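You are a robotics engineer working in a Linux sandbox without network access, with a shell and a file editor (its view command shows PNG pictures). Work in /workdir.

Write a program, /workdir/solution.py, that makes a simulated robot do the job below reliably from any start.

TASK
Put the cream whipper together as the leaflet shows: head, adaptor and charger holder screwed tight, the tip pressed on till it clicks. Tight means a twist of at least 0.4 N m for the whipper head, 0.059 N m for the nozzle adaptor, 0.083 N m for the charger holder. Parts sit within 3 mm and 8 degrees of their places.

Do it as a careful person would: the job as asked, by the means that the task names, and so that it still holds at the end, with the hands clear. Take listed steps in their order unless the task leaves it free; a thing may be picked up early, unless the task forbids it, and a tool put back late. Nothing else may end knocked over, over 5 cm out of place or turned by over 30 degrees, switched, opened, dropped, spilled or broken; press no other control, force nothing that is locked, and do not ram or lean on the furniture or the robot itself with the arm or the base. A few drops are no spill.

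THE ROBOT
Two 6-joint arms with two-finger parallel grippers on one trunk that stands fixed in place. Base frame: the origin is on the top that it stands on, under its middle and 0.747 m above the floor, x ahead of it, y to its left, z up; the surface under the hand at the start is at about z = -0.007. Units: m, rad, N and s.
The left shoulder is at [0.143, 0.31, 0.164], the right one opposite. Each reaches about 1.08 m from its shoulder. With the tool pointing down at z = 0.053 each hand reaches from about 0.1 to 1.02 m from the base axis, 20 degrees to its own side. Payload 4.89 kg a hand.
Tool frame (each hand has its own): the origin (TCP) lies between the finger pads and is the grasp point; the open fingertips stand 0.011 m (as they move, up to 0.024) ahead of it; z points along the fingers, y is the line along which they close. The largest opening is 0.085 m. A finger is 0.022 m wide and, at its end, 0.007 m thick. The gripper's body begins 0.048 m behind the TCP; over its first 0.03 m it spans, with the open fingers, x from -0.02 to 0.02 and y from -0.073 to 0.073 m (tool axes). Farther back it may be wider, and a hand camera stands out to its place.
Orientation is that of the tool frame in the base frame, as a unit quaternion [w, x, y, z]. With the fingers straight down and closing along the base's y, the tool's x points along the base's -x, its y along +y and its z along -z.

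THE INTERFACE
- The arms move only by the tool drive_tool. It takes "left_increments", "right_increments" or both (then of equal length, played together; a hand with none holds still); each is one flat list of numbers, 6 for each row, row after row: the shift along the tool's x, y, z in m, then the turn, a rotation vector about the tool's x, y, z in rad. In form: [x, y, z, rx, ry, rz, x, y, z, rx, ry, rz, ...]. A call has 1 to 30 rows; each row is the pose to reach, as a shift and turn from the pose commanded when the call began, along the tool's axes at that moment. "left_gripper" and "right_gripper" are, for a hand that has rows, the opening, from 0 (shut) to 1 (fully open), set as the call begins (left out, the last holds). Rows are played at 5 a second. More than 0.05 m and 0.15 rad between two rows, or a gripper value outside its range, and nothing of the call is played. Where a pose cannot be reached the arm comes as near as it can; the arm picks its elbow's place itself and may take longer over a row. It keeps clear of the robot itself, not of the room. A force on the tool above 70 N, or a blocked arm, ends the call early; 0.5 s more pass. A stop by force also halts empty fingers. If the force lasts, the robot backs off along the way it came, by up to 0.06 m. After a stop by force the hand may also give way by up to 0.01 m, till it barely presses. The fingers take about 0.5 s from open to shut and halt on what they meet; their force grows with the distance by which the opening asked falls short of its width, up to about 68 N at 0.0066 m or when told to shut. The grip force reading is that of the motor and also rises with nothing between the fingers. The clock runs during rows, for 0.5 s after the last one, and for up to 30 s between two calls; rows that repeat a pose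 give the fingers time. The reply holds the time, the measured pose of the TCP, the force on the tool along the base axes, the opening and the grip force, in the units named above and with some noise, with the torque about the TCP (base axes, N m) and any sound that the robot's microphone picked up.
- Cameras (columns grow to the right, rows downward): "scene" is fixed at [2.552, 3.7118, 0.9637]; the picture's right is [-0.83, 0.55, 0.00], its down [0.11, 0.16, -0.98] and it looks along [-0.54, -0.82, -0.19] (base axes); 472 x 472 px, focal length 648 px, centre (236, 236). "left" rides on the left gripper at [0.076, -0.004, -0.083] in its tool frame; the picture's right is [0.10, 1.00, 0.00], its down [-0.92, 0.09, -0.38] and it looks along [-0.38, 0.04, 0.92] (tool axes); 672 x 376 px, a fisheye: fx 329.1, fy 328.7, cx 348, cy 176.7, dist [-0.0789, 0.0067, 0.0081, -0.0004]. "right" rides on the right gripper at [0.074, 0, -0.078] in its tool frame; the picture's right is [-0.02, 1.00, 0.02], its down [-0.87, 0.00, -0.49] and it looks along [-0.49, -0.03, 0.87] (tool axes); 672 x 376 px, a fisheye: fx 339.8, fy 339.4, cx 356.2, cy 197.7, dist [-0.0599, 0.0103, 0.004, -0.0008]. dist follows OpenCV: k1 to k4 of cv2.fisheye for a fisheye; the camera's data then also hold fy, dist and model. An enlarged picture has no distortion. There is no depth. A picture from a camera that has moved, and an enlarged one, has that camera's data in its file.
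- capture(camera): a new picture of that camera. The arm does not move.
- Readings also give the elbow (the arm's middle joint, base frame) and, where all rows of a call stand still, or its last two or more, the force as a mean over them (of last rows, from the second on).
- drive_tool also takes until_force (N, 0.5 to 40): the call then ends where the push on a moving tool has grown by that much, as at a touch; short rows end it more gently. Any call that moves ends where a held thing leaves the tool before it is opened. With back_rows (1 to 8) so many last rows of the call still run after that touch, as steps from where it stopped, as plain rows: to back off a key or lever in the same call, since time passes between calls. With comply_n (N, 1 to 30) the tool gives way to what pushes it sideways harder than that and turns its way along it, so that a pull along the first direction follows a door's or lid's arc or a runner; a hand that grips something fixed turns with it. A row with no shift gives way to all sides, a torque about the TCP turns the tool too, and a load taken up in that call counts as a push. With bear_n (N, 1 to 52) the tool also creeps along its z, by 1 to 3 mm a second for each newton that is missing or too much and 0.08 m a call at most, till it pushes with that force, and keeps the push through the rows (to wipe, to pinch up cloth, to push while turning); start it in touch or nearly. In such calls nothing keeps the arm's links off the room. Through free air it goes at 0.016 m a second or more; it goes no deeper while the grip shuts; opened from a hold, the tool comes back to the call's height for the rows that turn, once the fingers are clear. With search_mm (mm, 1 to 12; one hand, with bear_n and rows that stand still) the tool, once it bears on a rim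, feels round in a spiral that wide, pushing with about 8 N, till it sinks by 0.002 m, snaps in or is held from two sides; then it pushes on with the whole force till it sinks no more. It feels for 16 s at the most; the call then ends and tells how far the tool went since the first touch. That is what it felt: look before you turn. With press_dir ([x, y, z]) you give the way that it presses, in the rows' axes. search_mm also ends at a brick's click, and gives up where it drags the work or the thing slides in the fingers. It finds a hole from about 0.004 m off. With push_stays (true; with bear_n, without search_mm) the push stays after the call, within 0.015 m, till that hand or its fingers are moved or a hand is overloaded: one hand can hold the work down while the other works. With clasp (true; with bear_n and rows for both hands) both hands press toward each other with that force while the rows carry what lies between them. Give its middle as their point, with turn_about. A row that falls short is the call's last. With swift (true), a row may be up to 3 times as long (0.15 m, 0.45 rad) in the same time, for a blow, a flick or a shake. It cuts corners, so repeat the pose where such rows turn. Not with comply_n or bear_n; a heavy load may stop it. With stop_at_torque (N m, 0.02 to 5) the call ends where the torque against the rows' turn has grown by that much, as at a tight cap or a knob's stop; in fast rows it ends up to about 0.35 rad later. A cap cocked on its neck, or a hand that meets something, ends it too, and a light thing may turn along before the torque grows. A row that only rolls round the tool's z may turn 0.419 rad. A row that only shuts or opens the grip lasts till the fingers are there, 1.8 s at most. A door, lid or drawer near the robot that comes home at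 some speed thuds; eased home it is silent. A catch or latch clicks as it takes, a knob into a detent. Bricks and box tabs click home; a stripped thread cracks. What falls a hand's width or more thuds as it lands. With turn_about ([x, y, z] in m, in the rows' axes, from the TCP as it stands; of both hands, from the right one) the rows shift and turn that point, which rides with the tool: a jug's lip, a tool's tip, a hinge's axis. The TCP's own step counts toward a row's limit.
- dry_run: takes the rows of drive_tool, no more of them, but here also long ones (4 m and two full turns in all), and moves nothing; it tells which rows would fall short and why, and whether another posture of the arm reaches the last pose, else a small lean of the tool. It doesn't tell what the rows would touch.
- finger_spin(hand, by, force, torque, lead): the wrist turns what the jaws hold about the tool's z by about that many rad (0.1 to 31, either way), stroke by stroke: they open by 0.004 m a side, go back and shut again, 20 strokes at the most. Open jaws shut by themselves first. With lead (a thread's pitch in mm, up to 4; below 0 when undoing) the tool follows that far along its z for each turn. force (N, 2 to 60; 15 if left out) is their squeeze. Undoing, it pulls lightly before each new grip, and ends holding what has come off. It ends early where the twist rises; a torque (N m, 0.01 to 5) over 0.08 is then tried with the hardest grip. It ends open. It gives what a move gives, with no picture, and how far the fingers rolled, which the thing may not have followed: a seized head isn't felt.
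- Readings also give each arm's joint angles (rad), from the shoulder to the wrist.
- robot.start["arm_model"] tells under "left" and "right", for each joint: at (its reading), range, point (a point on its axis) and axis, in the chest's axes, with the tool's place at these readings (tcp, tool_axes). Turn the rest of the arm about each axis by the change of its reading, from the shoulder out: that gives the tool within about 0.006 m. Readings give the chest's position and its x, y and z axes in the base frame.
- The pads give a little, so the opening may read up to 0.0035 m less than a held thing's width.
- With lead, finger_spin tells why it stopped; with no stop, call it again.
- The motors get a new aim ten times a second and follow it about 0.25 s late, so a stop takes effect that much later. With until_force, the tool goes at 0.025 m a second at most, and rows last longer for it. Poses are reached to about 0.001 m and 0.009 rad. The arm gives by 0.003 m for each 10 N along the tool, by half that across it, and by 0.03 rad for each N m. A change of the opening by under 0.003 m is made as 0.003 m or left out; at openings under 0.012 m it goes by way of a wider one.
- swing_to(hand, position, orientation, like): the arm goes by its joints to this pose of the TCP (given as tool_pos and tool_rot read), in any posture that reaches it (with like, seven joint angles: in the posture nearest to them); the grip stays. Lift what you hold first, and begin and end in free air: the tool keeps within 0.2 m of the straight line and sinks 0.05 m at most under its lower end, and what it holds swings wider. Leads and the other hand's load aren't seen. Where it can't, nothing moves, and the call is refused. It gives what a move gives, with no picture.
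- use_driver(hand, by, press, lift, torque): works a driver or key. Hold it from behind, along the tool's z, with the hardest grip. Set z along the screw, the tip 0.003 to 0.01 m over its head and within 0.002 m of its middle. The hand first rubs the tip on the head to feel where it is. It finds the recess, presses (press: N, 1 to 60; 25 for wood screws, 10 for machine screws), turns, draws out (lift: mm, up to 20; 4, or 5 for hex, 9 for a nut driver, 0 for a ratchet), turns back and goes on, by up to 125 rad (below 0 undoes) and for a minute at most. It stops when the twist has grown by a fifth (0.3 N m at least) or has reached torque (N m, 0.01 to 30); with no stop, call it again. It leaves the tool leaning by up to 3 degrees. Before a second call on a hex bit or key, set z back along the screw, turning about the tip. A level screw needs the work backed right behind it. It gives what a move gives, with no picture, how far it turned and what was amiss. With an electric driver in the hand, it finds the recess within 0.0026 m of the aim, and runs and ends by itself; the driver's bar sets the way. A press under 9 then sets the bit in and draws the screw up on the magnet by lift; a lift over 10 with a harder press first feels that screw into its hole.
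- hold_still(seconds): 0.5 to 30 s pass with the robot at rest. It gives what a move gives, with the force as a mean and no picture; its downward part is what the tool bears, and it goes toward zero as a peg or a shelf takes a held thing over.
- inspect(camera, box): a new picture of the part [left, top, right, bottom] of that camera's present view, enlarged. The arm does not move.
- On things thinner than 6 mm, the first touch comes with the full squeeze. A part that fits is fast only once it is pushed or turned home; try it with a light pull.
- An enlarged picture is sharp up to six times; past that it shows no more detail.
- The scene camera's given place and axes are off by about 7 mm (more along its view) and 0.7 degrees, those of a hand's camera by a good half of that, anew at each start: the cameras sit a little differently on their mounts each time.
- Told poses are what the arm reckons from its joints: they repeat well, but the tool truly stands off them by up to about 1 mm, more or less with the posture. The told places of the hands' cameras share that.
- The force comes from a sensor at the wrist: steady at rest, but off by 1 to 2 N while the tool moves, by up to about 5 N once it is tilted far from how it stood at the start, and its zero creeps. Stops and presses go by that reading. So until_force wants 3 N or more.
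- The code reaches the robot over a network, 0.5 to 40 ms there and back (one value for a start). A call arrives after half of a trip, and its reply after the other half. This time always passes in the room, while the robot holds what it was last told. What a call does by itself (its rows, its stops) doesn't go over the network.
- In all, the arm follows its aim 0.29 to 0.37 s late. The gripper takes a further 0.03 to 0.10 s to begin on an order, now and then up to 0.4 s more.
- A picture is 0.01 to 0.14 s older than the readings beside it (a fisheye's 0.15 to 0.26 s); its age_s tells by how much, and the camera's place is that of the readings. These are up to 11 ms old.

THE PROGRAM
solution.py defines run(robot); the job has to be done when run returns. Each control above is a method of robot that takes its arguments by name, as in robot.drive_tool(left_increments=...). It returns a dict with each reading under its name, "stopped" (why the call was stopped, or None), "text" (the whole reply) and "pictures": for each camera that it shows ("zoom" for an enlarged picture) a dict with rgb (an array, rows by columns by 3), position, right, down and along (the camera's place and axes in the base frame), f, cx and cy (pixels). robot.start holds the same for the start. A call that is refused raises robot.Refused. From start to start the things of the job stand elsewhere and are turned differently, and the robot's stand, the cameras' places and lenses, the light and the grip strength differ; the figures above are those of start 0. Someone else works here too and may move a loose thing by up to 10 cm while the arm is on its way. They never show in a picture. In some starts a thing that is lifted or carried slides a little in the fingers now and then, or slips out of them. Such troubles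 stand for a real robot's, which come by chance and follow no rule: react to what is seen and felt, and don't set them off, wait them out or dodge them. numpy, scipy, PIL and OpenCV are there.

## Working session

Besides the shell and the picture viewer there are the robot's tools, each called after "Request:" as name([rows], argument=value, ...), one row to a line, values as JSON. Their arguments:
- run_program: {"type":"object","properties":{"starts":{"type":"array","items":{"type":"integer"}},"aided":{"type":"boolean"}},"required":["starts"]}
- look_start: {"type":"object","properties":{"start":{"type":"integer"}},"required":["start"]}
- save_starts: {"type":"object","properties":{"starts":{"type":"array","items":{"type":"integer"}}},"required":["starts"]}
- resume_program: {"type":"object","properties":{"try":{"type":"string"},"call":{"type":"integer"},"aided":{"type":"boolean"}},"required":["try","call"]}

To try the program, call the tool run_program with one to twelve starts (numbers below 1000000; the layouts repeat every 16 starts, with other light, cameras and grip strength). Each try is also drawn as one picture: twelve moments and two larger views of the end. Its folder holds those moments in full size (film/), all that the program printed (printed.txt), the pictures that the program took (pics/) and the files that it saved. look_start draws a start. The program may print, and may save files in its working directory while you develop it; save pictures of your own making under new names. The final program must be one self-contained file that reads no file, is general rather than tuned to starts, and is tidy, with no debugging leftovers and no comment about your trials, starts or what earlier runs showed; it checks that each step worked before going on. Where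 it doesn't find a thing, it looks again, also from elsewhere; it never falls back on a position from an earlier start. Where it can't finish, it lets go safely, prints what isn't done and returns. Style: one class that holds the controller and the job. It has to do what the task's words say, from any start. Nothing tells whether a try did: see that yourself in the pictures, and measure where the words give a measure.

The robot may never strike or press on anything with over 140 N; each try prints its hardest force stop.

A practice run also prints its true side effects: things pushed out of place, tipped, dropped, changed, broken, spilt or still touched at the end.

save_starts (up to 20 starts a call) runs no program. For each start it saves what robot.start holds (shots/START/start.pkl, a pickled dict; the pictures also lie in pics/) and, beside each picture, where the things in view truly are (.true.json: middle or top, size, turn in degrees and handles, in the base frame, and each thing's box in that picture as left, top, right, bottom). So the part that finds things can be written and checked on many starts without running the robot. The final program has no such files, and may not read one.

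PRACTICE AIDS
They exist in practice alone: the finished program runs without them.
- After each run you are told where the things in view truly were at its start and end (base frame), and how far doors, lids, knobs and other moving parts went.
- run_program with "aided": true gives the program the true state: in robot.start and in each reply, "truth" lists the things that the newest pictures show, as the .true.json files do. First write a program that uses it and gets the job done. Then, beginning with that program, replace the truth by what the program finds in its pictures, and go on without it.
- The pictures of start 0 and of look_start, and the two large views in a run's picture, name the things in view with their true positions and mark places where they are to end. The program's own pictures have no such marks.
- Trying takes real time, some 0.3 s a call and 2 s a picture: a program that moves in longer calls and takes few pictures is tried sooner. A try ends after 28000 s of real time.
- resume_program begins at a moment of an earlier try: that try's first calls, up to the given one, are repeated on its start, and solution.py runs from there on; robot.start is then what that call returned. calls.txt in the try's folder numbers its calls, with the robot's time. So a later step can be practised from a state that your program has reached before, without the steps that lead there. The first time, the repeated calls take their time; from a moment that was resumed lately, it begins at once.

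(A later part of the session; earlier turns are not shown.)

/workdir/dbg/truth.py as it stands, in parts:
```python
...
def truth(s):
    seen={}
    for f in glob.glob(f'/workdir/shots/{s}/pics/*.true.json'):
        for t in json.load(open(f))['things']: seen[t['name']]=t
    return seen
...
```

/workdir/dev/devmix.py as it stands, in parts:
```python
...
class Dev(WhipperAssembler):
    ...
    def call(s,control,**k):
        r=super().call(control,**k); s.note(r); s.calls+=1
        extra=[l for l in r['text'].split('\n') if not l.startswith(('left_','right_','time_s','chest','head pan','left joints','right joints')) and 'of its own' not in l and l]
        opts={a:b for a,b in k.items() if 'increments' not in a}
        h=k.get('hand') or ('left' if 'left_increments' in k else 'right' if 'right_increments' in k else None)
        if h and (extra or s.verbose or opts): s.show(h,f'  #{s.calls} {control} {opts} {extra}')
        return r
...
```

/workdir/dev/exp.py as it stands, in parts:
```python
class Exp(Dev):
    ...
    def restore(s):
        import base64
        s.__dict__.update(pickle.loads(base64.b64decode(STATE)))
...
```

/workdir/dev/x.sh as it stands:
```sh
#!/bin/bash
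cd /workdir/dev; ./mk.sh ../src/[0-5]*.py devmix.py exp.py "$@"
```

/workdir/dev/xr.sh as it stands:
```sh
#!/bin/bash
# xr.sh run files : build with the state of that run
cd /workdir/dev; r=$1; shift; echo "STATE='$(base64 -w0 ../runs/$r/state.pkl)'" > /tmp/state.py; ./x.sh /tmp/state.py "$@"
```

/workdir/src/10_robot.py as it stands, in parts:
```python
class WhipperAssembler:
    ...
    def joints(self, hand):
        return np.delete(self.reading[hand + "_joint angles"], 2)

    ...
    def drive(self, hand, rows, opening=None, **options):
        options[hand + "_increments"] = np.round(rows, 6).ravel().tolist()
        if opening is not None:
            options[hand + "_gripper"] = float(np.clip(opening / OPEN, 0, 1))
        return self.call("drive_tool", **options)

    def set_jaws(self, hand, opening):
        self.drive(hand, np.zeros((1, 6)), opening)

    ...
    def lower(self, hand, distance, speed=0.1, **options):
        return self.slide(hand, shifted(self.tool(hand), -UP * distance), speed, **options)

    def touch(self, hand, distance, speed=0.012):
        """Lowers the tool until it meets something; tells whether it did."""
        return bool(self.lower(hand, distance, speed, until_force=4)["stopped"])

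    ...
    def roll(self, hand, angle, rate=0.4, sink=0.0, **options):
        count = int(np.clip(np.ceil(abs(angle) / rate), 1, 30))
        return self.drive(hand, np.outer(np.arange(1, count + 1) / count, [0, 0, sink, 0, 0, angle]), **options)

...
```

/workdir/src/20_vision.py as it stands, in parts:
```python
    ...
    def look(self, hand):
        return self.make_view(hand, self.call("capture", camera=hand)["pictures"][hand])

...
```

View /workdir/dbg/a.png

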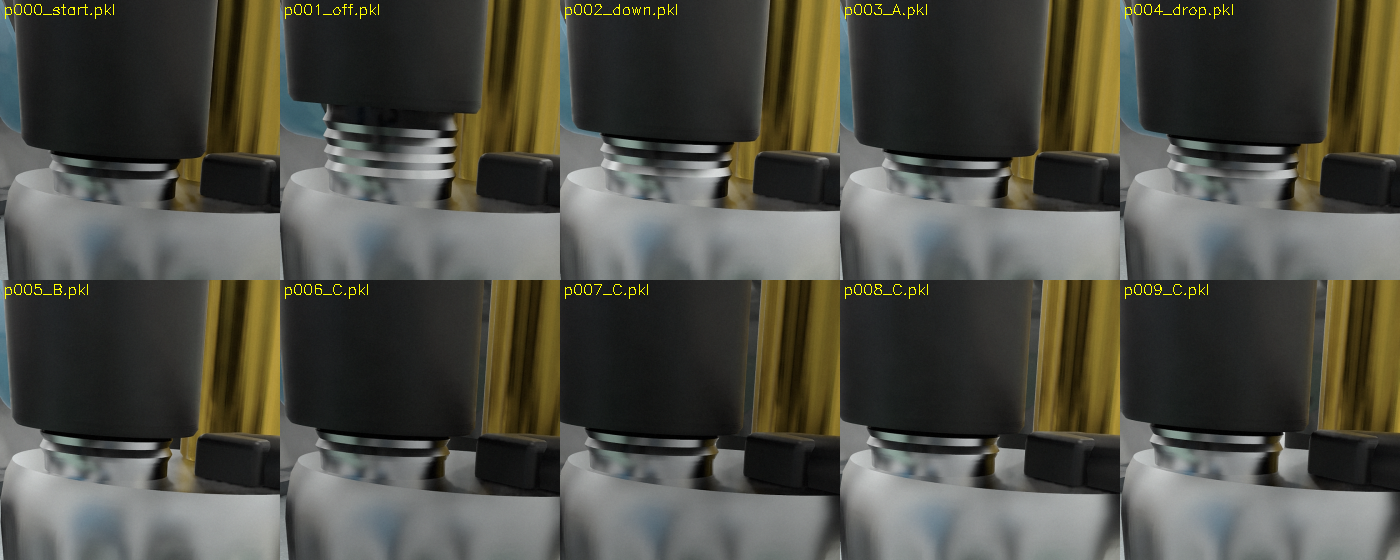

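```bash
cd /workdir
cd dev; cat > e19.py <<'E'
def run(robot):
    d=Exp(robot); d.restore(); W,H='left','right'; d.show=lambda *a:None
    def rel(): d.look(H); return (d.truth['holder']['yaw']-d.truth['head']['yaw'])%360,d.truth['holder']['foot_top_z']
    def spin(**k): return d.call('finger_spin',hand=W,force=15,**k)['fingers rolled']
    def ramp(n,a):
        o=[]
        for k in range(n):
            d.drive(W,[[0,0,0,0,0,a/2],[0,0,0,0,0,a]]); o.append('%.0f:%.2f'%(np.degrees(d.joints(W)[5]),d.reading['left_ft_torque'][2]))
            if d.reading['left_ft_torque'][2]>.2: break
        print(*o)
    d.set_jaws(W,0); d.roll(W,-.8,.2); ramp(24,.05); print(rel()); ramp(10,-.04)
    for q in (1.,1.13,1.3,1.):
        spin(by=-25,lead=-2.); d.set_jaws(W,0); d.lower(W,-.004,.02,until_force=8); d.roll(W,d.joints(W)[5]-q); d.touch(W,.015,.008); a=rel()
        d.roll(W,3.5,.3,.0011); d.set_jaws(W,.035); d.roll(W,-3.5); d.set_jaws(W,0); d.roll(W,1.6,.3,.0005); d.roll(W,.9,.03,.0002,stop_at_torque=.12); b=rel(); print(a,b,(a[0]-b[0])%360)
E
./xr.sh 029_start18 e19.py
```

```text
(no output)
```

Request:
resume_program(try="runs/029_start18", call=335, aided=true)

```text
start 18: the program ran to its end; ended at 730 s after 85 calls; force stops 0; side effects: whipper bottle is still touched; whipper holder is still touched; picture: runs/036_start18/film.png
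truly, at the start (base frame, m): whipper bottle middle [0.174, -0.05, 0.055], turned 169.0 degrees; head gasket middle [0.218, 0.086, -0.001], turned 171.0 degrees; valve piston middle [0.472, 0.073, 0.005], turned -18.0 degrees; gas charger middle [0.291, 0.095, 0.024], turned -32.0 degrees; whipper head middle [0.392, 0.113, 0.014], turned -67.0 degrees; charger holder middle [0.251, 0.317, 0.006], turned 2.0 degrees; piping tip middle [0.243, -0.054, 0.002], turned 50.0 degrees; leaflet middle [0.616, 0.045, 0.135], turned -85.0 degrees; grey drying board middle [0.341, -0.067, 0.001], turned -56.0 degrees
truly, at the end (base frame, m): whipper bottle middle [0.174, -0.051, 0.055], turned 165.0 degrees; whipper head middle [0.185, -0.054, 0.124], turned -107.0 degrees; nozzle adaptor middle [0.179, -0.036, 0.149], turned -35.0 degrees; charger holder middle [0.17, -0.066, 0.173], turned 79.0 degrees; piping tip middle [0.243, -0.054, 0.002], turned 50.0 degrees; grey drying board middle [0.341, -0.067, 0.001], turned -56.0 degrees; leaflet middle [0.616, 0.045, 0.135], turned -85.0 degrees
-42:0.02 -45:0.02 -48:0.01 -51:0.03 -54:0.02 -57:0.01 -60:0.01 -63:0.02 -65:0.02 -68:0.03 -71:0.02 -74:0.03 -77:0.01 -80:0.00 -83:0.03 -85:0.04 -88:0.12 -91:0.22
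(266.0, [0.136, 0.208])
-89:0.08 -87:0.01 -85:0.00 -82:0.01 -80:0.00 -77:0.02 -75:0.01 -73:-0.01 -71:0.01 -69:0.01
(234.0, [0.138, 0.209]) (269.0, [0.136, 0.207]) 325.0
(218.0, [0.138, 0.209]) (269.0, [0.136, 0.208]) 309.0
(206.0, [0.138, 0.209]) (254.0, [0.136, 0.208]) 312.0
(170.0, [0.141, 0.214]) (186.0, [0.137, 0.208]) 344.0
```

```bash
cd /workdir && ls -la . src dev && wc -l src/* dev/*.py
```

```text
.:
total 124
drwxr-xr-x  9 agent agent  4096 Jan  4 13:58 .
drwxr-xr-x 22 root  root   4096 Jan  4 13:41 ..
drwxr-xr-x  2 agent agent  4096 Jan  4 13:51 dbg
drwxr-xr-x  2 agent agent  4096 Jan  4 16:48 dev
drwxr-xr-x  2 agent agent  4096 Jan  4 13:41 pics
drwxr-xr-x 53 agent agent  4096 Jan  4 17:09 runs
drwxr-xr-x 38 agent agent  4096 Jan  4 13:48 shots
-rw-r--r--  1 agent agent 82481 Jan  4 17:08 solution.py
drwxr-xr-x  2 agent agent  4096 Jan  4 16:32 src
drwxr-xr-x  3 agent agent  4096 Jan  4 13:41 start0

dev:
total 196
drwxr-xr-x 2 agent agent 4096 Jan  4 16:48 .
drwxr-xr-x 9 agent agent 4096 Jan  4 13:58 ..
-rw-r--r-- 1 agent agent 4588 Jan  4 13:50 base.py
-rw-r--r-- 1 agent agent 2803 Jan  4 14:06 cal0.py
-rw-r--r-- 1 agent agent  865 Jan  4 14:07 cmpz.py
-rw-r--r-- 1 agent agent 1758 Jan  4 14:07 col.py
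-rw-r--r-- 1 agent agent 2586 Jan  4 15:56 devmix.py
-rw-r--r-- 1 agent agent 1437 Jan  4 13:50 e1.py
-rw-r--r-- 1 agent agent 1984 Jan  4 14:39 e10.py
-rw-r--r-- 1 agent agent 2009 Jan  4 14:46 e11.py
-rw-r--r-- 1 agent agent  528 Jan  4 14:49 e12.py
-rw-r--r-- 1 agent agent 1352 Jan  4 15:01 e13.py
-rw-r--r-- 1 agent agent 1627 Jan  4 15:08 e14.py
-rw-r--r-- 1 agent agent 1825 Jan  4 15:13 e15.py
-rw-r--r-- 1 agent agent 1103 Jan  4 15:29 e16.py
-rw-r--r-- 1 agent agent  225 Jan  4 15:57 e17.py
-rw-r--r-- 1 agent agent  258 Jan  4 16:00 e18.py
-rw-r--r-- 1 agent agent 1007 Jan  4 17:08 e19.py
-rw-r--r-- 1 agent agent 2256 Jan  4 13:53 e2.py
-rw-r--r-- 1 agent agent  409 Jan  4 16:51 e20.py
-rw-r--r-- 1 agent agent 2078 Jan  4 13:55 e3.py
-rw-r--r-- 1 agent agent 2646 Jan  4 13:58 e4.py
-rw-r--r-- 1 agent agent 1410 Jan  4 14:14 e5.py
-rw-r--r-- 1 agent agent 2955 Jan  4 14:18 e6.py
-rw-r--r-- 1 agent agent 2201 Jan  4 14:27 e7.py
-rw-r--r-- 1 agent agent 1808 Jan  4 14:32 e8.py
-rw-r--r-- 1 agent agent  676 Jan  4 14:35 e9.py
-rw-r--r-- 1 agent agent 9632 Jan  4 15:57 exp.py
-rw-r--r-- 1 agent agent 1400 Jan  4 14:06 fing.py
-rwxr-xr-x 1 agent agent   55 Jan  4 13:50 mk.sh
-rw-r--r-- 1 agent agent  834 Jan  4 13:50 mont.py
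-rw-r--r-- 1 agent agent 1243 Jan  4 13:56 mos.py
-rw-r--r-- 1 agent agent  941 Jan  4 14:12 off.py
-rwxr-xr-x 1 agent agent  368 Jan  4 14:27 pr.sh
-rw-r--r-- 1 agent agent 2115 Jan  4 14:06 rect.py
-rw-r--r-- 1 agent agent 1357 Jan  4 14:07 rect2.py
-rw-r--r-- 1 agent agent  892 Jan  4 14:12 t1.py
-rw-r--r-- 1 agent agent 1784 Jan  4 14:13 t2.py
-rw-r--r-- 1 agent agent 1385 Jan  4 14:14 t3.py
-rw-r--r-- 1 agent agent  706 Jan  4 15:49 t4.py
-rw-r--r-- 1 agent agent  415 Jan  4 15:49 t5.py
-rw-r--r-- 1 agent agent  769 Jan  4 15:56 t6.py
-rw-r--r-- 1 agent agent  691 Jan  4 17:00 t7.py
-rw-r--r-- 1 agent agent  720 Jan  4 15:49 top.py
-rwxr-xr-x 1 agent agent   76 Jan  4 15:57 x.sh
-rwxr-xr-x 1 agent agent  188 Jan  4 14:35 xr.sh

src:
total 60
drwxr-xr-x 2 agent agent  4096 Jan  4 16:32 .
drwxr-xr-x 9 agent agent  4096 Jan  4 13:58 ..
-rw-r--r-- 1 agent agent  4966 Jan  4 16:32 00_head.py
-rw-r--r-- 1 agent agent 18891 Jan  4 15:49 10_robot.py
-rw-r--r-- 1 agent agent 15903 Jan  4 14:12 20_vision.py
-rw-r--r-- 1 agent agent  7347 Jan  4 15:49 40_handle.py
   114 src/00_head.py
   351 src/10_robot.py
   267 src/20_vision.py
   119 src/40_handle.py
    76 dev/base.py
    44 dev/cal0.py
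    12 dev/cmpz.py
    33 dev/col.py
    38 dev/devmix.py
    29 dev/e1.py
    24 dev/e10.py
    31 dev/e11.py
     9 dev/e12.py
    20 dev/e13.py
    24 dev/e14.py
    27 dev/e15.py
    15 dev/e16.py
     5 dev/e17.py
     5 dev/e18.py
    14 dev/e19.py
    41 dev/e2.py
     7 dev/e20.py
    40 dev/e3.py
    40 dev/e4.py
    20 dev/e5.py
    44 dev/e6.py
    36 dev/e7.py
    28 dev/e8.py
     9 dev/e9.py
   116 dev/exp.py
    18 dev/fing.py
    14 dev/mont.py
    24 dev/mos.py
    17 dev/off.py
    30 dev/rect.py
    22 dev/rect2.py
    13 dev/t1.py
    35 dev/t2.py
    25 dev/t3.py
    12 dev/t4.py
    10 dev/t5.py
    10 dev/t6.py
    10 dev/t7.py
    13 dev/top.py
  1891 total
```

```bash
cd /workdir && cat src/00_head.py src/10_robot.py
```

```text
"""Puts a cream whipper together with two arms: one steadies the bottle, the other fits the parts."""
import itertools
from types import SimpleNamespace

import cv2
import numpy as np
from scipy import ndimage
from scipy.spatial.transform import Rotation

MM = 0.001
UP = np.array([0.0, 0.0, 1.0])
HANDS = ("left", "right")
OTHER = {"left": "right", "right": "left"}

# The right arm; the left one is its mirror image.
MIRROR = {"left": np.array([1.0, -1.0, 1.0]), "right": np.ones(3)}
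SHOULDER = np.array([0.06, -0.42, 0.164])
UPPER_ARM, FOREARM, WRIST_SIDE, WRIST_LINK, HAND_LENGTH = 0.425, 0.392, 0.134, 0.1, 0.2423
JOINT_LOW = np.array([-1.6, -1.5, 0.25, -1.05, 0.3, -2.98])
JOINT_HIGH = np.array([2.3, 1.85, 2.78, 4.65, 2.84, 2.98])
OPEN = 0.085
JAW_PLAY = 0.012
STAND_OFF = 0.055
PICTURE = np.array([672, 376])

# Half sections of the round things, upright as they go on the whipper: (radius, height) in mm.
# All sizes share one scale, which is measured.
PROFILES = {
    "bottle": [(0, 0), (28.5, 0), (28.5, 95), (27.6, 101), (22, 107.5), (22, 122), (19.2, 122), (19.2, 20), (0, 20)],
    "gasket": [(14.03, 0), (17.6, 0), (18.3, 6.5), (22, 6.5), (22, 9.4), (14.03, 9.4)],
    "head": [(23, 0), (27.1, 0), (27.1, 23.5), (24.9, 26.5), (0, 26.5), (0, 18), (23, 18)],
    "piston": [(0, 0), (2.9, 0), (3.65, 0.9), (3.65, 10), (5.72, 10), (5.72, 20.7), (4.9, 21.7), (1.85, 21.7),
               (1.85, 19), (0, 19)],
    "adaptor": [(6.9, 0), (8.7, 0), (9.5, 0.9), (9.5, 28.1), (8.7, 29), (4.05, 29), (4.05, 37.2), (3.3, 38), (2, 38),
                (2, 26), (6.9, 26)],
    "charger": [(0, 0), (3.3, 0), (3.95, 0.7), (3.95, 11.3), (6.7, 15), (8.45, 20), (8.45, 51.5), (7.3, 56.2),
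                (4, 59.9), (0, 61)],
    "holder": [(9.6, 0), (12.35, 0), (12.35, 64), (11.3, 69.3), (7, 72), (0, 72), (0, 66), (9.6, 62)],
    "tip": [(5.2, 0), (7.55, 0), (7.55, 13.3), (6.8, 17), (8, 24.7), (7.65, 31), (5.2, 39.6), (3.6, 39.6), (4.2, 1.2)],
    "valve port": [(0, 26), (6.2, 26), (6.2, 37), (5.67, 39.65), (4.8, 39.65), (4.1, 38), (4.1, 28), (0, 28)],
    "gas port": [(0, 26), (9, 26), (9, 35), (8.3, 37.8), (5.9, 37.8), (4.4, 35.8), (4.4, 27), (0, 27)],
    "lever": [(0, 0), (3.8, 0), (3.8, 15.5), (0, 15.5)],
}
PARTS = ("bottle", "gasket", "head", "piston", "adaptor", "charger", "holder", "tip")
PORTS = {"valve port": -16.05, "gas port": 15.05}
LEVER = np.array([(0, 13, 28.5), (0, 28, 29.5), (0, 40.5, 21), (0, 47.3, 5.3)])

# Heights on a part in mm: the lowest that the fingertips may come, and the band that the pads can hold.
GRIPS = {"bottle": (77, 70, 96), "gasket": (5.2, 3, 9.4), "head": (6, 0, 23.5), "piston": (13, 10, 20.7),
         "adaptor": (13, 1, 28), "charger": (34, 20, 51.5), "holder": (44, 30, 64), "tip": (17, 20, 33)}

# What a part goes on, and in mm from that: its axis' offset, and the heights of its foot where it
# can first touch, where it rests by itself, and where it is home.
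SEATS = {"gasket": ("bottle", 0, 122, 120, 115.5), "head": ("bottle", 0, 125, 119, 110.7),
         "piston": ("head", -16.05, 39.7, 29.6, 29.6), "adaptor": ("head", -16.05, 51.3, 37, 26),
         "charger": ("head", 15.05, 37.8, 25.6, 25.6), "holder": ("head", 15.05, 86.6, 35, 27),
         "tip": ("head", -16.05, 64, 60, 55)}


def unit(v):
    return np.asarray(v, float) / np.linalg.norm(v, axis=-1, keepdims=True)


def heading(angle):
    return np.stack([np.cos(angle), np.sin(angle), np.zeros_like(angle, dtype=float)], -1)


def pose(position, z=UP, x=(1.0, 0.0, 0.0)):
    """Frames at a position with the given z axis and an x axis as near to x as can be."""
    position, z, x = np.broadcast_arrays(np.asarray(position, float), unit(z), np.asarray(x, float))
    y = unit(np.cross(z, x))
    frames = np.zeros(z.shape[:-1] + (4, 4))
    frames[..., :3, :] = np.stack([np.cross(y, z), y, z, position], -1)
    frames[..., 3, 3] = 1
    return frames


def motion(shift=(0, 0, 0), turn=(0, 0, 0)):
    frame = np.eye(4)
    frame[:3, :3] = Rotation.from_rotvec(turn).as_matrix()
    frame[:3, 3] = shift
    return frame


def step_between(a, b):
    """The shift and turn that lead from frame a to frame b, along the axes of a."""
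    change = np.linalg.inv(a) @ b
    return np.concatenate([change[..., :3, 3], Rotation.from_matrix(change[..., :3, :3]).as_rotvec()], -1)


def shifted(frame, shift):
    frame = frame.copy()
    frame[..., :3, 3] += shift
    return frame


def placed(frame, points):
    return np.asarray(points, float) @ frame[:3, :3].T + frame[:3, 3]


def seen_from(frame, points):
    return (np.asarray(points, float) - frame[:3, 3]) @ frame[:3, :3]


def grid(*axes):
    return np.stack(np.meshgrid(*axes, indexing="ij"), -1).reshape(-1, len(axes)).astype(float)


def beads(a, b, radius):
    """Balls (x, y, z, radius) that fill a rod from a to b."""
    count = int(np.linalg.norm(np.subtract(b, a)) / radius * 1.5) + 2
    return np.column_stack([np.linspace(a, b, count), np.full(count, radius)])


class WhipperAssembler:
    """The controller and the job."""

    def __init__(self, robot):
        self.robot = robot
        self.reading = dict(robot.start)
        self.held = {hand: None for hand in HANDS}
        self.parts = {}
        self.fitted = ["bottle"]
        self.random = np.random.default_rng(0)
        self.variety = 0.0
        self.scale = 1.0
        self.table = -0.005
        self.walls = []
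        self.leaflet = np.zeros((0, 4))
        self.clutter = np.zeros((0, 4))
        self.lens, self.told_mount, self.mount, self.table_tone = {}, {}, {}, {}
        self.sections = {name: self.section(profile) for name, profile in PROFILES.items()}
        for hand in HANDS:
            picture = robot.start["pictures"].get(hand) or self.call("capture", camera=hand)["pictures"][hand]
            self.lens[hand] = {key: picture[key] for key in ("f", "fy", "cx", "cy", "dist") if key in picture}
            camera = pose(picture["position"], picture["along"], picture["right"])
            self.told_mount[hand] = self.mount[hand] = np.linalg.inv(self.tool(hand)) @ camera

    # ------------------------------------------------------------------ readings and plain moves

    def call(self, control, **arguments):
        reply = getattr(self.robot, control)(**arguments)
        self.reading.update(reply)
        return reply

    def tool(self, hand):
        turn = Rotation.from_quat(np.roll(self.reading[hand + "_tool_rot"], -1))
        return motion(self.reading[hand + "_tool_pos"], turn.as_rotvec())

    def joints(self, hand):
        return np.delete(self.reading[hand + "_joint angles"], 2)

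    def width(self, hand):
        return self.reading[hand + "_grip_width"]

    def force(self, hand):
        return np.array(self.reading[hand + "_force"])

    def drive(self, hand, rows, opening=None, **options):
        options[hand + "_increments"] = np.round(rows, 6).ravel().tolist()
        if opening is not None:
            options[hand + "_gripper"] = float(np.clip(opening / OPEN, 0, 1))
        return self.call("drive_tool", **options)

    def set_jaws(self, hand, opening):
        self.drive(hand, np.zeros((1, 6)), opening)

    def rest(self):
        self.call("hold_still", seconds=0.5)

    def slide(self, hand, goal, speed=0.1, **options):
        """Moves the tool along a straight line."""
        step = step_between(self.tool(hand), goal)
        count = max(np.linalg.norm(step[:3]) * 5 / speed, np.linalg.norm(step[3:]) / 0.13)
        count = int(np.clip(np.ceil(count), 1, 30))
        return self.drive(hand, np.outer(np.arange(1, count + 1) / count, step), **options)

    def lower(self, hand, distance, speed=0.1, **options):
        return self.slide(hand, shifted(self.tool(hand), -UP * distance), speed, **options)

    def touch(self, hand, distance, speed=0.012):
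        """Lowers the tool until it meets something; tells whether it did."""
        return bool(self.lower(hand, distance, speed, until_force=4)["stopped"])

    def press(self, hand, force, rows=8, **options):
        """Bears straight down."""
        way = (-UP @ self.tool(hand)[:3, :3]).tolist()
        return self.drive(hand, np.zeros((rows, 6)), bear_n=force, press_dir=way, **options)

    def align(self, hand, goal, tolerance=0.35 * MM):
        """Moves along a straight line and takes out what the arm leaves over sideways."""
        if self.slide(hand, goal)["stopped"]:
            raise RuntimeError(f"the {hand} hand was stopped")
        for _ in range(6):
            tool = self.tool(hand)
            miss = (goal - tool)[:3, 3] * [1, 1, 0]
            if np.linalg.norm(miss) < tolerance:
                break
            self.drive(hand, [np.r_[0.7 * miss @ tool[:3, :3], 0, 0, 0]] * 2)
            tolerance += 0.04 * MM

    def settle_at(self, hand, goal, speed=0.1):
        """Moves along a straight line and corrects what the arm leaves over."""
        for _ in range(3):
            if self.slide(hand, goal, speed)["stopped"]:
                raise RuntimeError(f"the {hand} hand met something")
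            self.rest()
            left = step_between(self.tool(hand), goal)
            if np.linalg.norm(left[:3]) < 0.25 * MM and np.linalg.norm(left[3:5]) < 0.004:
                break

    def roll(self, hand, angle, rate=0.4, sink=0.0, **options):
        count = int(np.clip(np.ceil(abs(angle) / rate), 1, 30))
        return self.drive(hand, np.outer(np.arange(1, count + 1) / count, [0, 0, sink, 0, 0, angle]), **options)

    def follow(self, hand, route):
        """Plays a finely sampled route of joint angles as rows."""
        frames = self.skeleton(hand, route)[0]
        steps = step_between(frames[:-1], frames[1:])
        effort = np.max([np.linalg.norm(steps[:, :3], axis=1) / 0.04, np.linalg.norm(steps[:, 3:], axis=1) / 0.11,
                         np.abs(np.diff(route, axis=0)).max(1) / 0.15], axis=0)
        effort = np.concatenate([[0], np.cumsum(effort + 1e-9)])
        marks = np.linspace(0, effort[-1], int(np.ceil(effort[-1])) + 1)[1:]
        frames = self.skeleton(hand, np.column_stack([np.interp(marks, effort, q) for q in route.T]))[0]
        for first in range(0, len(frames), 18):
            chunk = frames[first:first + 18]
            reply = self.drive(hand, step_between(self.tool(hand), chunk))
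            if reply["stopped"] or np.linalg.norm(self.tool(hand)[:3, 3] - chunk[-1, :3, 3]) > 0.008:
                raise RuntimeError(f"the {hand} arm did not get through")

    # ------------------------------------------------------------------ the arms' geometry

    @staticmethod
    def skeleton(hand, q):
        """Tool frames and links (start, end, radius) for rows of joint angles."""
        q = np.atleast_2d(q)
        ahead, side = heading(q[:, 0]), heading(q[:, 0] + np.pi / 2)

        def leaning(angle):
            return np.sin(angle)[:, None] * ahead + np.cos(angle)[:, None] * UP

        pitch = q[:, 1] + q[:, 2] - q[:, 3]
        shoulder = np.tile(SHOULDER, (len(q), 1))
        elbow = shoulder + UPPER_ARM * leaning(q[:, 1])
        wrist = elbow + FOREARM * leaning(q[:, 1] + q[:, 2])
        link = leaning(pitch + np.pi / 2)
        knuckle = wrist + WRIST_SIDE * side
        centre = knuckle + WRIST_LINK * link
        z = np.sin(q[:, 4:5]) * leaning(pitch + np.pi) + np.cos(q[:, 4:5]) * side
        x = -link * np.cos(q[:, 5:]) - np.cross(z, link) * np.sin(q[:, 5:])
        links = [(shoulder - 0.12 * UP, shoulder + 0.02 * UP, 0.066),
                 (shoulder + 0.04 * side, shoulder + 0.158 * side, 0.062),
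                 (shoulder + 0.138 * side, elbow + 0.138 * side, 0.052),
                 (elbow + 0.01 * side, elbow + 0.155 * side, 0.06),
                 (elbow + 0.007 * side, wrist + 0.007 * side, 0.041),
                 (wrist - 0.018 * side, knuckle, 0.042),
                 (knuckle - 0.022 * link, centre, 0.042),
                 (centre - 0.022 * z, centre + 0.12 * z, 0.042)]
        mirror = MIRROR[hand]
        frames = pose((centre + HAND_LENGTH * z) * mirror, z * mirror, x * mirror)
        return frames, [(a * mirror, b * mirror, radius) for a, b, radius in links]

    @staticmethod
    def solve(hand, frames):
        """Joint angles for tool frames, elbow up; NaN where the arm can't comfortably reach."""
        frames = np.reshape(frames, (-1, 4, 4))
        x, z, position = (frames[:, :3, column] * MIRROR[hand] for column in (0, 2, 3))
        centre = position - HAND_LENGTH * z - SHOULDER
        radius = np.hypot(centre[:, 0], centre[:, 1])
        with np.errstate(invalid="ignore"):
            base = np.arctan2(centre[:, 1], centre[:, 0]) - np.arcsin(WRIST_SIDE / radius)
            ahead, side = heading(base), heading(base + np.pi / 2)
            pitch = np.arctan2(-np.sum(z * ahead, 1), -z[:, 2])
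            link = np.cos(pitch)[:, None] * ahead - np.sin(pitch)[:, None] * UP
            wrist = centre - WRIST_LINK * link
            out, up = np.sum(wrist * ahead, 1), wrist[:, 2]
            elbow = np.arccos((out ** 2 + up ** 2 - UPPER_ARM ** 2 - FOREARM ** 2) / (2 * UPPER_ARM * FOREARM))
            lift = np.arctan2(out, up) - np.arctan2(FOREARM * np.sin(elbow), UPPER_ARM + FOREARM * np.cos(elbow))
            roll = np.arctan2(-np.sum(x * np.cross(z, link), 1), -np.sum(x * link, 1))
            q = np.column_stack([base, lift, elbow, lift + elbow - pitch, np.arccos(np.sum(z * side, 1)), roll])
            q[~(np.all((q >= JOINT_LOW) & (q <= JOINT_HIGH), 1) & (radius > 0.17))] = np.nan
        return q

    @staticmethod
    def fingertip(opening):
        """How far the fingertips stand ahead of the tool's origin."""
        return np.sqrt(0.0572 ** 2 - (opening / 2 - 0.0055) ** 2) - 0.0323

    def hand_boxes(self, hand, opening, closed=None):
        """The hand as boxes (low corner, high corner), with the fingers anywhere from opening to closed."""
        closed = opening if closed is None else closed
        inner, outer = closed / 2, opening / 2
        near, far = self.fingertip(opening), self.fingertip(closed)
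        finger = np.array([[(-0.011, inner, near - 0.038), (0.011, outer + 0.0075, far)],
                           [(-0.008, inner, near - 0.038), (0.008, outer + 0.014, far - 0.004)],
                           [(-0.0135, inner, near - 0.055), (0.0135, outer + 0.031, far - 0.041)],
                           [(-0.0195, inner + 0.003, near - 0.065), (0.0195, outer + 0.016, far - 0.038)]])
        twin = np.sort(finger * [1, -1, 1], axis=1)
        camera = placed(self.mount[hand], (0, 0, -0.016))
        body = [[(-0.02, -0.074, -0.1), (0.02, 0.074, -0.048)],
                [(-0.038, -0.044, -0.13), (0.038, 0.044, -0.1)],
                [(-0.056, -0.018, -0.124), (-0.03, 0.018, -0.085)],
                [camera - 0.018, camera + 0.018]]
        return np.concatenate([finger, twin, body])

    def arm_balls(self, hand, q=None, opening=None):
        frames, links = self.skeleton(hand, self.joints(hand) if q is None else q)
        balls = [beads(a[0], b[0], radius + 0.012) for a, b, radius in links]
        for low, high in self.hand_boxes(hand, self.width(hand) if opening is None else opening):
            radius = min(0.012, np.min(high - low) / 2)
            axes = [np.linspace(a + radius, b - radius, int((b - a) / 0.02) + 1) for a, b in zip(low, high)]
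            points = placed(frames[0], grid(*axes))
            balls.append(np.column_stack([points, np.full(len(points), radius + 0.004)]))
        return np.vstack(balls)

    def profile(self, name):
        return np.array(PROFILES[name]) * MM * self.scale

    def radius(self, name):
        return self.profile(name)[:, 0].max()

    def length(self, name):
        return self.profile(name)[:, 1].max()

    def part_balls(self, name, frame):
        radius, length = self.radius(name), self.length(name)
        if radius < 0.018:
            balls = beads(UP * radius * 0.5, UP * (length - radius * 0.6), radius * 1.05)
        else:
            small = min(length / 2, 0.01)
            heights = np.linspace(small, length - small, int(length / 0.012) + 1)
            radii = np.where(heights > 0.108 * self.scale, self.radius("gasket"), radius) - small
            ring = heading(np.arange(14) * np.pi / 7)
            balls = np.array([(*(r * way + h * UP), small * 1.1) for r, h in zip(radii, heights) for way in ring])
        if name == "head":
            extras = [beads(a, b, 5) for a, b in zip(LEVER, LEVER[1:])] + [[(x, 0, 32, 10)] for x in PORTS.values()]
            balls = np.vstack([balls, np.vstack(extras) * MM * self.scale])
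        return np.column_stack([placed(frame, balls[:, :3]), balls[:, 3]])

    def surroundings(self, without=()):
        """Balls that fill all that stands on the table, but for the arms and the named parts."""
        carried = [grip.name for grip in self.held.values() if grip and grip.carried]
        balls = [self.leaflet, self.clutter, beads((0, 0, 0), (0, 0, 0.03), 0.057),
                 beads((0, 0, 0.08), (-0.09, 0, 0.1), 0.048), beads((-0.04, 0, 0.1), (-0.13, 0, 0.85), 0.05)]
        balls += [self.part_balls(name, frame) for name, frame in self.parts.items()
                  if name not in without and name not in carried]
        return np.vstack(balls)

    def obstacles(self, hand, without=()):
        return np.vstack([self.surroundings(without), self.arm_balls(OTHER[hand])])

    def floor(self, points):
        """The height of the table, or of an arm's foot plate, under points."""
        on_plate = (np.abs(points[..., 0] - SHOULDER[0]) < 0.093) & (np.abs(np.abs(points[..., 1]) + SHOULDER[1]) < 0.093)
        return self.table + 0.012 * on_plate

    def clearance(self, hand, q, balls, opening=None, closed=None, load=None, table_slack=0.0):
        """The room that is left round an arm for each row of joint angles, up to 0.05 m; below 0 it touches."""
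        q = np.atleast_2d(q)
        result = np.full(len(q), -1.0)
        valid = ~np.isnan(q[:, 0])
        if not valid.any():
            return result
        frames, links = self.skeleton(hand, q[valid])
        boxes = self.hand_boxes(hand, self.width(hand) if opening is None else opening, closed)
        centres, radii = balls[:, :3], balls[:, 3]
        squares = np.sum(centres ** 2, 1)

        def to_base(points):
            return np.einsum("nij,kj->nki", frames[:, :3, :3], points) + frames[:, None, :3, 3]

        def squared_distance(a):
            return np.maximum(squares - 2 * a @ centres.T + np.sum(a * a, 1)[:, None], 0)

        corners = np.vstack([grid(*box.T) for box in boxes])
        slack, corners = table_slack * (corners[:, 2] > 0), to_base(corners)
        gaps = [np.full(len(frames), 0.05), (corners[..., 2] - self.floor(corners) + slack).min(1)]
        gaps += [distance - (corners @ normal).max(1) for normal, distance in self.walls]
        for a, b, radius in links[1:]:
            span = np.linalg.norm(b[0] - a[0])
            along = (b - a) @ centres.T / span - np.sum(a * (b - a), 1)[:, None] / span
            nearest = np.clip(along, 0, span)
            distance = np.sqrt(np.maximum(squared_distance(a) - nearest * (2 * along - nearest), 0))
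            gaps.append((distance - radii).min(1) - radius - 0.006)
            gaps.append(np.minimum(a[:, 2], b[:, 2]) - radius - self.table - 0.015)
            gaps += [d - np.maximum(a @ normal, b @ normal) - radius for normal, d in self.walls]
        outer = np.concatenate([corners] + [np.stack([a, (a + b) / 2, b], 1) for a, b, _ in links[5:]], 1)
        padding = np.r_[np.full(corners.shape[1], 0.015), np.full(9, 0.055)]
        for index, (a, b, radius) in enumerate(links[:5]):
            count = corners.shape[1] if index == 4 else len(padding)
            offset, span = outer[:, :count] - a[:, None], (b - a)[:, None]
            part = np.clip(np.sum(offset * span, 2) / np.sum(span * span, 2), 0, 1)
            gaps.append((np.linalg.norm(offset - part[..., None] * span, axis=2) - padding[:count]).min(1) - radius)
        gap = np.min(gaps, 0)
        rows, near = np.nonzero(squared_distance(to_base([(0.02, 0, -0.06)])[:, 0]) < (radii + 0.15) ** 2)
        local = np.einsum("nji,nj->ni", frames[rows, :3, :3], centres[near] - frames[rows, :3, 3])
        for low, high in boxes:
            np.minimum.at(gap, rows, np.linalg.norm(local - np.clip(local, low, high), axis=1) - radii[near])
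        if load is not None:
            for point, radius in zip(to_base(load[:, :3]).transpose(1, 0, 2), load[:, 3]):
                gap = np.minimum(gap, (np.sqrt(squared_distance(point)) - radii).min(1) - radius)
                gap = np.minimum(gap, point[:, 2] - radius - self.floor(point) + table_slack)
        result[valid] = gap
        return result

    def load(self, hand):
        grip = self.held[hand]
        return self.part_balls(grip.name, grip.frame) if grip else None

    # ------------------------------------------------------------------ routes

    @staticmethod
    def joint_line(a, b):
        return np.linspace(a, b, int(np.max(np.abs(b - a) * [1, 1, 1, 0.5, 0.5, 0.3]) / 0.025) + 2)

    def straight_line(self, hand, frame, shift):
        count = int(np.linalg.norm(shift) / 0.012) + 2
        return self.solve(hand, shifted(np.tile(frame, (count, 1, 1)), np.linspace(0, 1, count)[:, None] * shift))

    def plan(self, hand, goal, low=False):
        """A free route to the goal's joint angles: up, across and down; None if there is none."""
        start, balls, load = self.joints(hand), self.obstacles(hand), self.load(hand)
        ends = self.skeleton(hand, [start, goal])[0]
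        room = self.clearance(hand, [start, goal], balls, load=load)
        if room[1] < 0:
            return None

        def leg(end, height):
            line = self.straight_line(hand, ends[end], UP * max(height - ends[end, 2, 3], 0))
            line[0] = (start, goal)[end]
            free = self.clearance(hand, line, balls, load=load) >= min(room[end], 0.004) - 0.001
            return line[:max(np.argmin(np.append(free, False)), 1)]

        lowest = ends[:, 2, 3].min() if low else max(ends[:, 2, 3].min(), self.table + 0.17)
        legs = [(leg(0, lowest + extra), leg(1, lowest + extra)) for extra in (0, 0.05, 0.1, 0.16, 0.24, 0.34)]
        random = np.random.default_rng(0)
        for wanted, detours in ((0.02, 0), (0.008, 0), (0.008, 25), (0.002, 25)):
            for _, (up, down) in itertools.product(range(max(detours, 1)), legs):
                via = (up[-1] + down[-1]) / 2
                if detours:
                    via += random.normal(size=6) * [0.4, 0.35, 0.35, 0, 0, 0.5]
                    via[3] += via[1] + via[2] - (up[-1] + down[-1])[1:3].sum() / 2
                    if np.any(via < JOINT_LOW) or np.any(via > JOINT_HIGH):
                        continue
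                across = np.vstack([self.joint_line(up[-1], via), self.joint_line(via, down[-1])])
                if self.clearance(hand, across[3::6], balls, load=load).min() < min(room[0], 0) - 0.001:
                    continue
                gap = self.clearance(hand, across, balls, load=load)
                ramp = np.arange(len(gap)) * 0.0005 - 0.002
                if np.all(gap >= np.minimum(wanted, np.minimum(gap[0] + ramp, gap[-1] + ramp[::-1]))):
                    return np.vstack([up, across, down[::-1]])
        return None

    def travel(self, hand, goal, low=False):
        """Takes the arm to a tool frame or to joint angles; False if no free route leads there."""
        goal = self.solve(hand, goal)[0] if np.ndim(goal) == 2 else goal
        route = None if np.isnan(goal[0]) else self.plan(hand, goal, low)
        if route is not None:
            self.follow(hand, route)
        return route is not None

    @staticmethod
    def tucked(base):
        return np.array([base, -0.2, 0.95, 0.75, np.pi / 2, 0.0])
```

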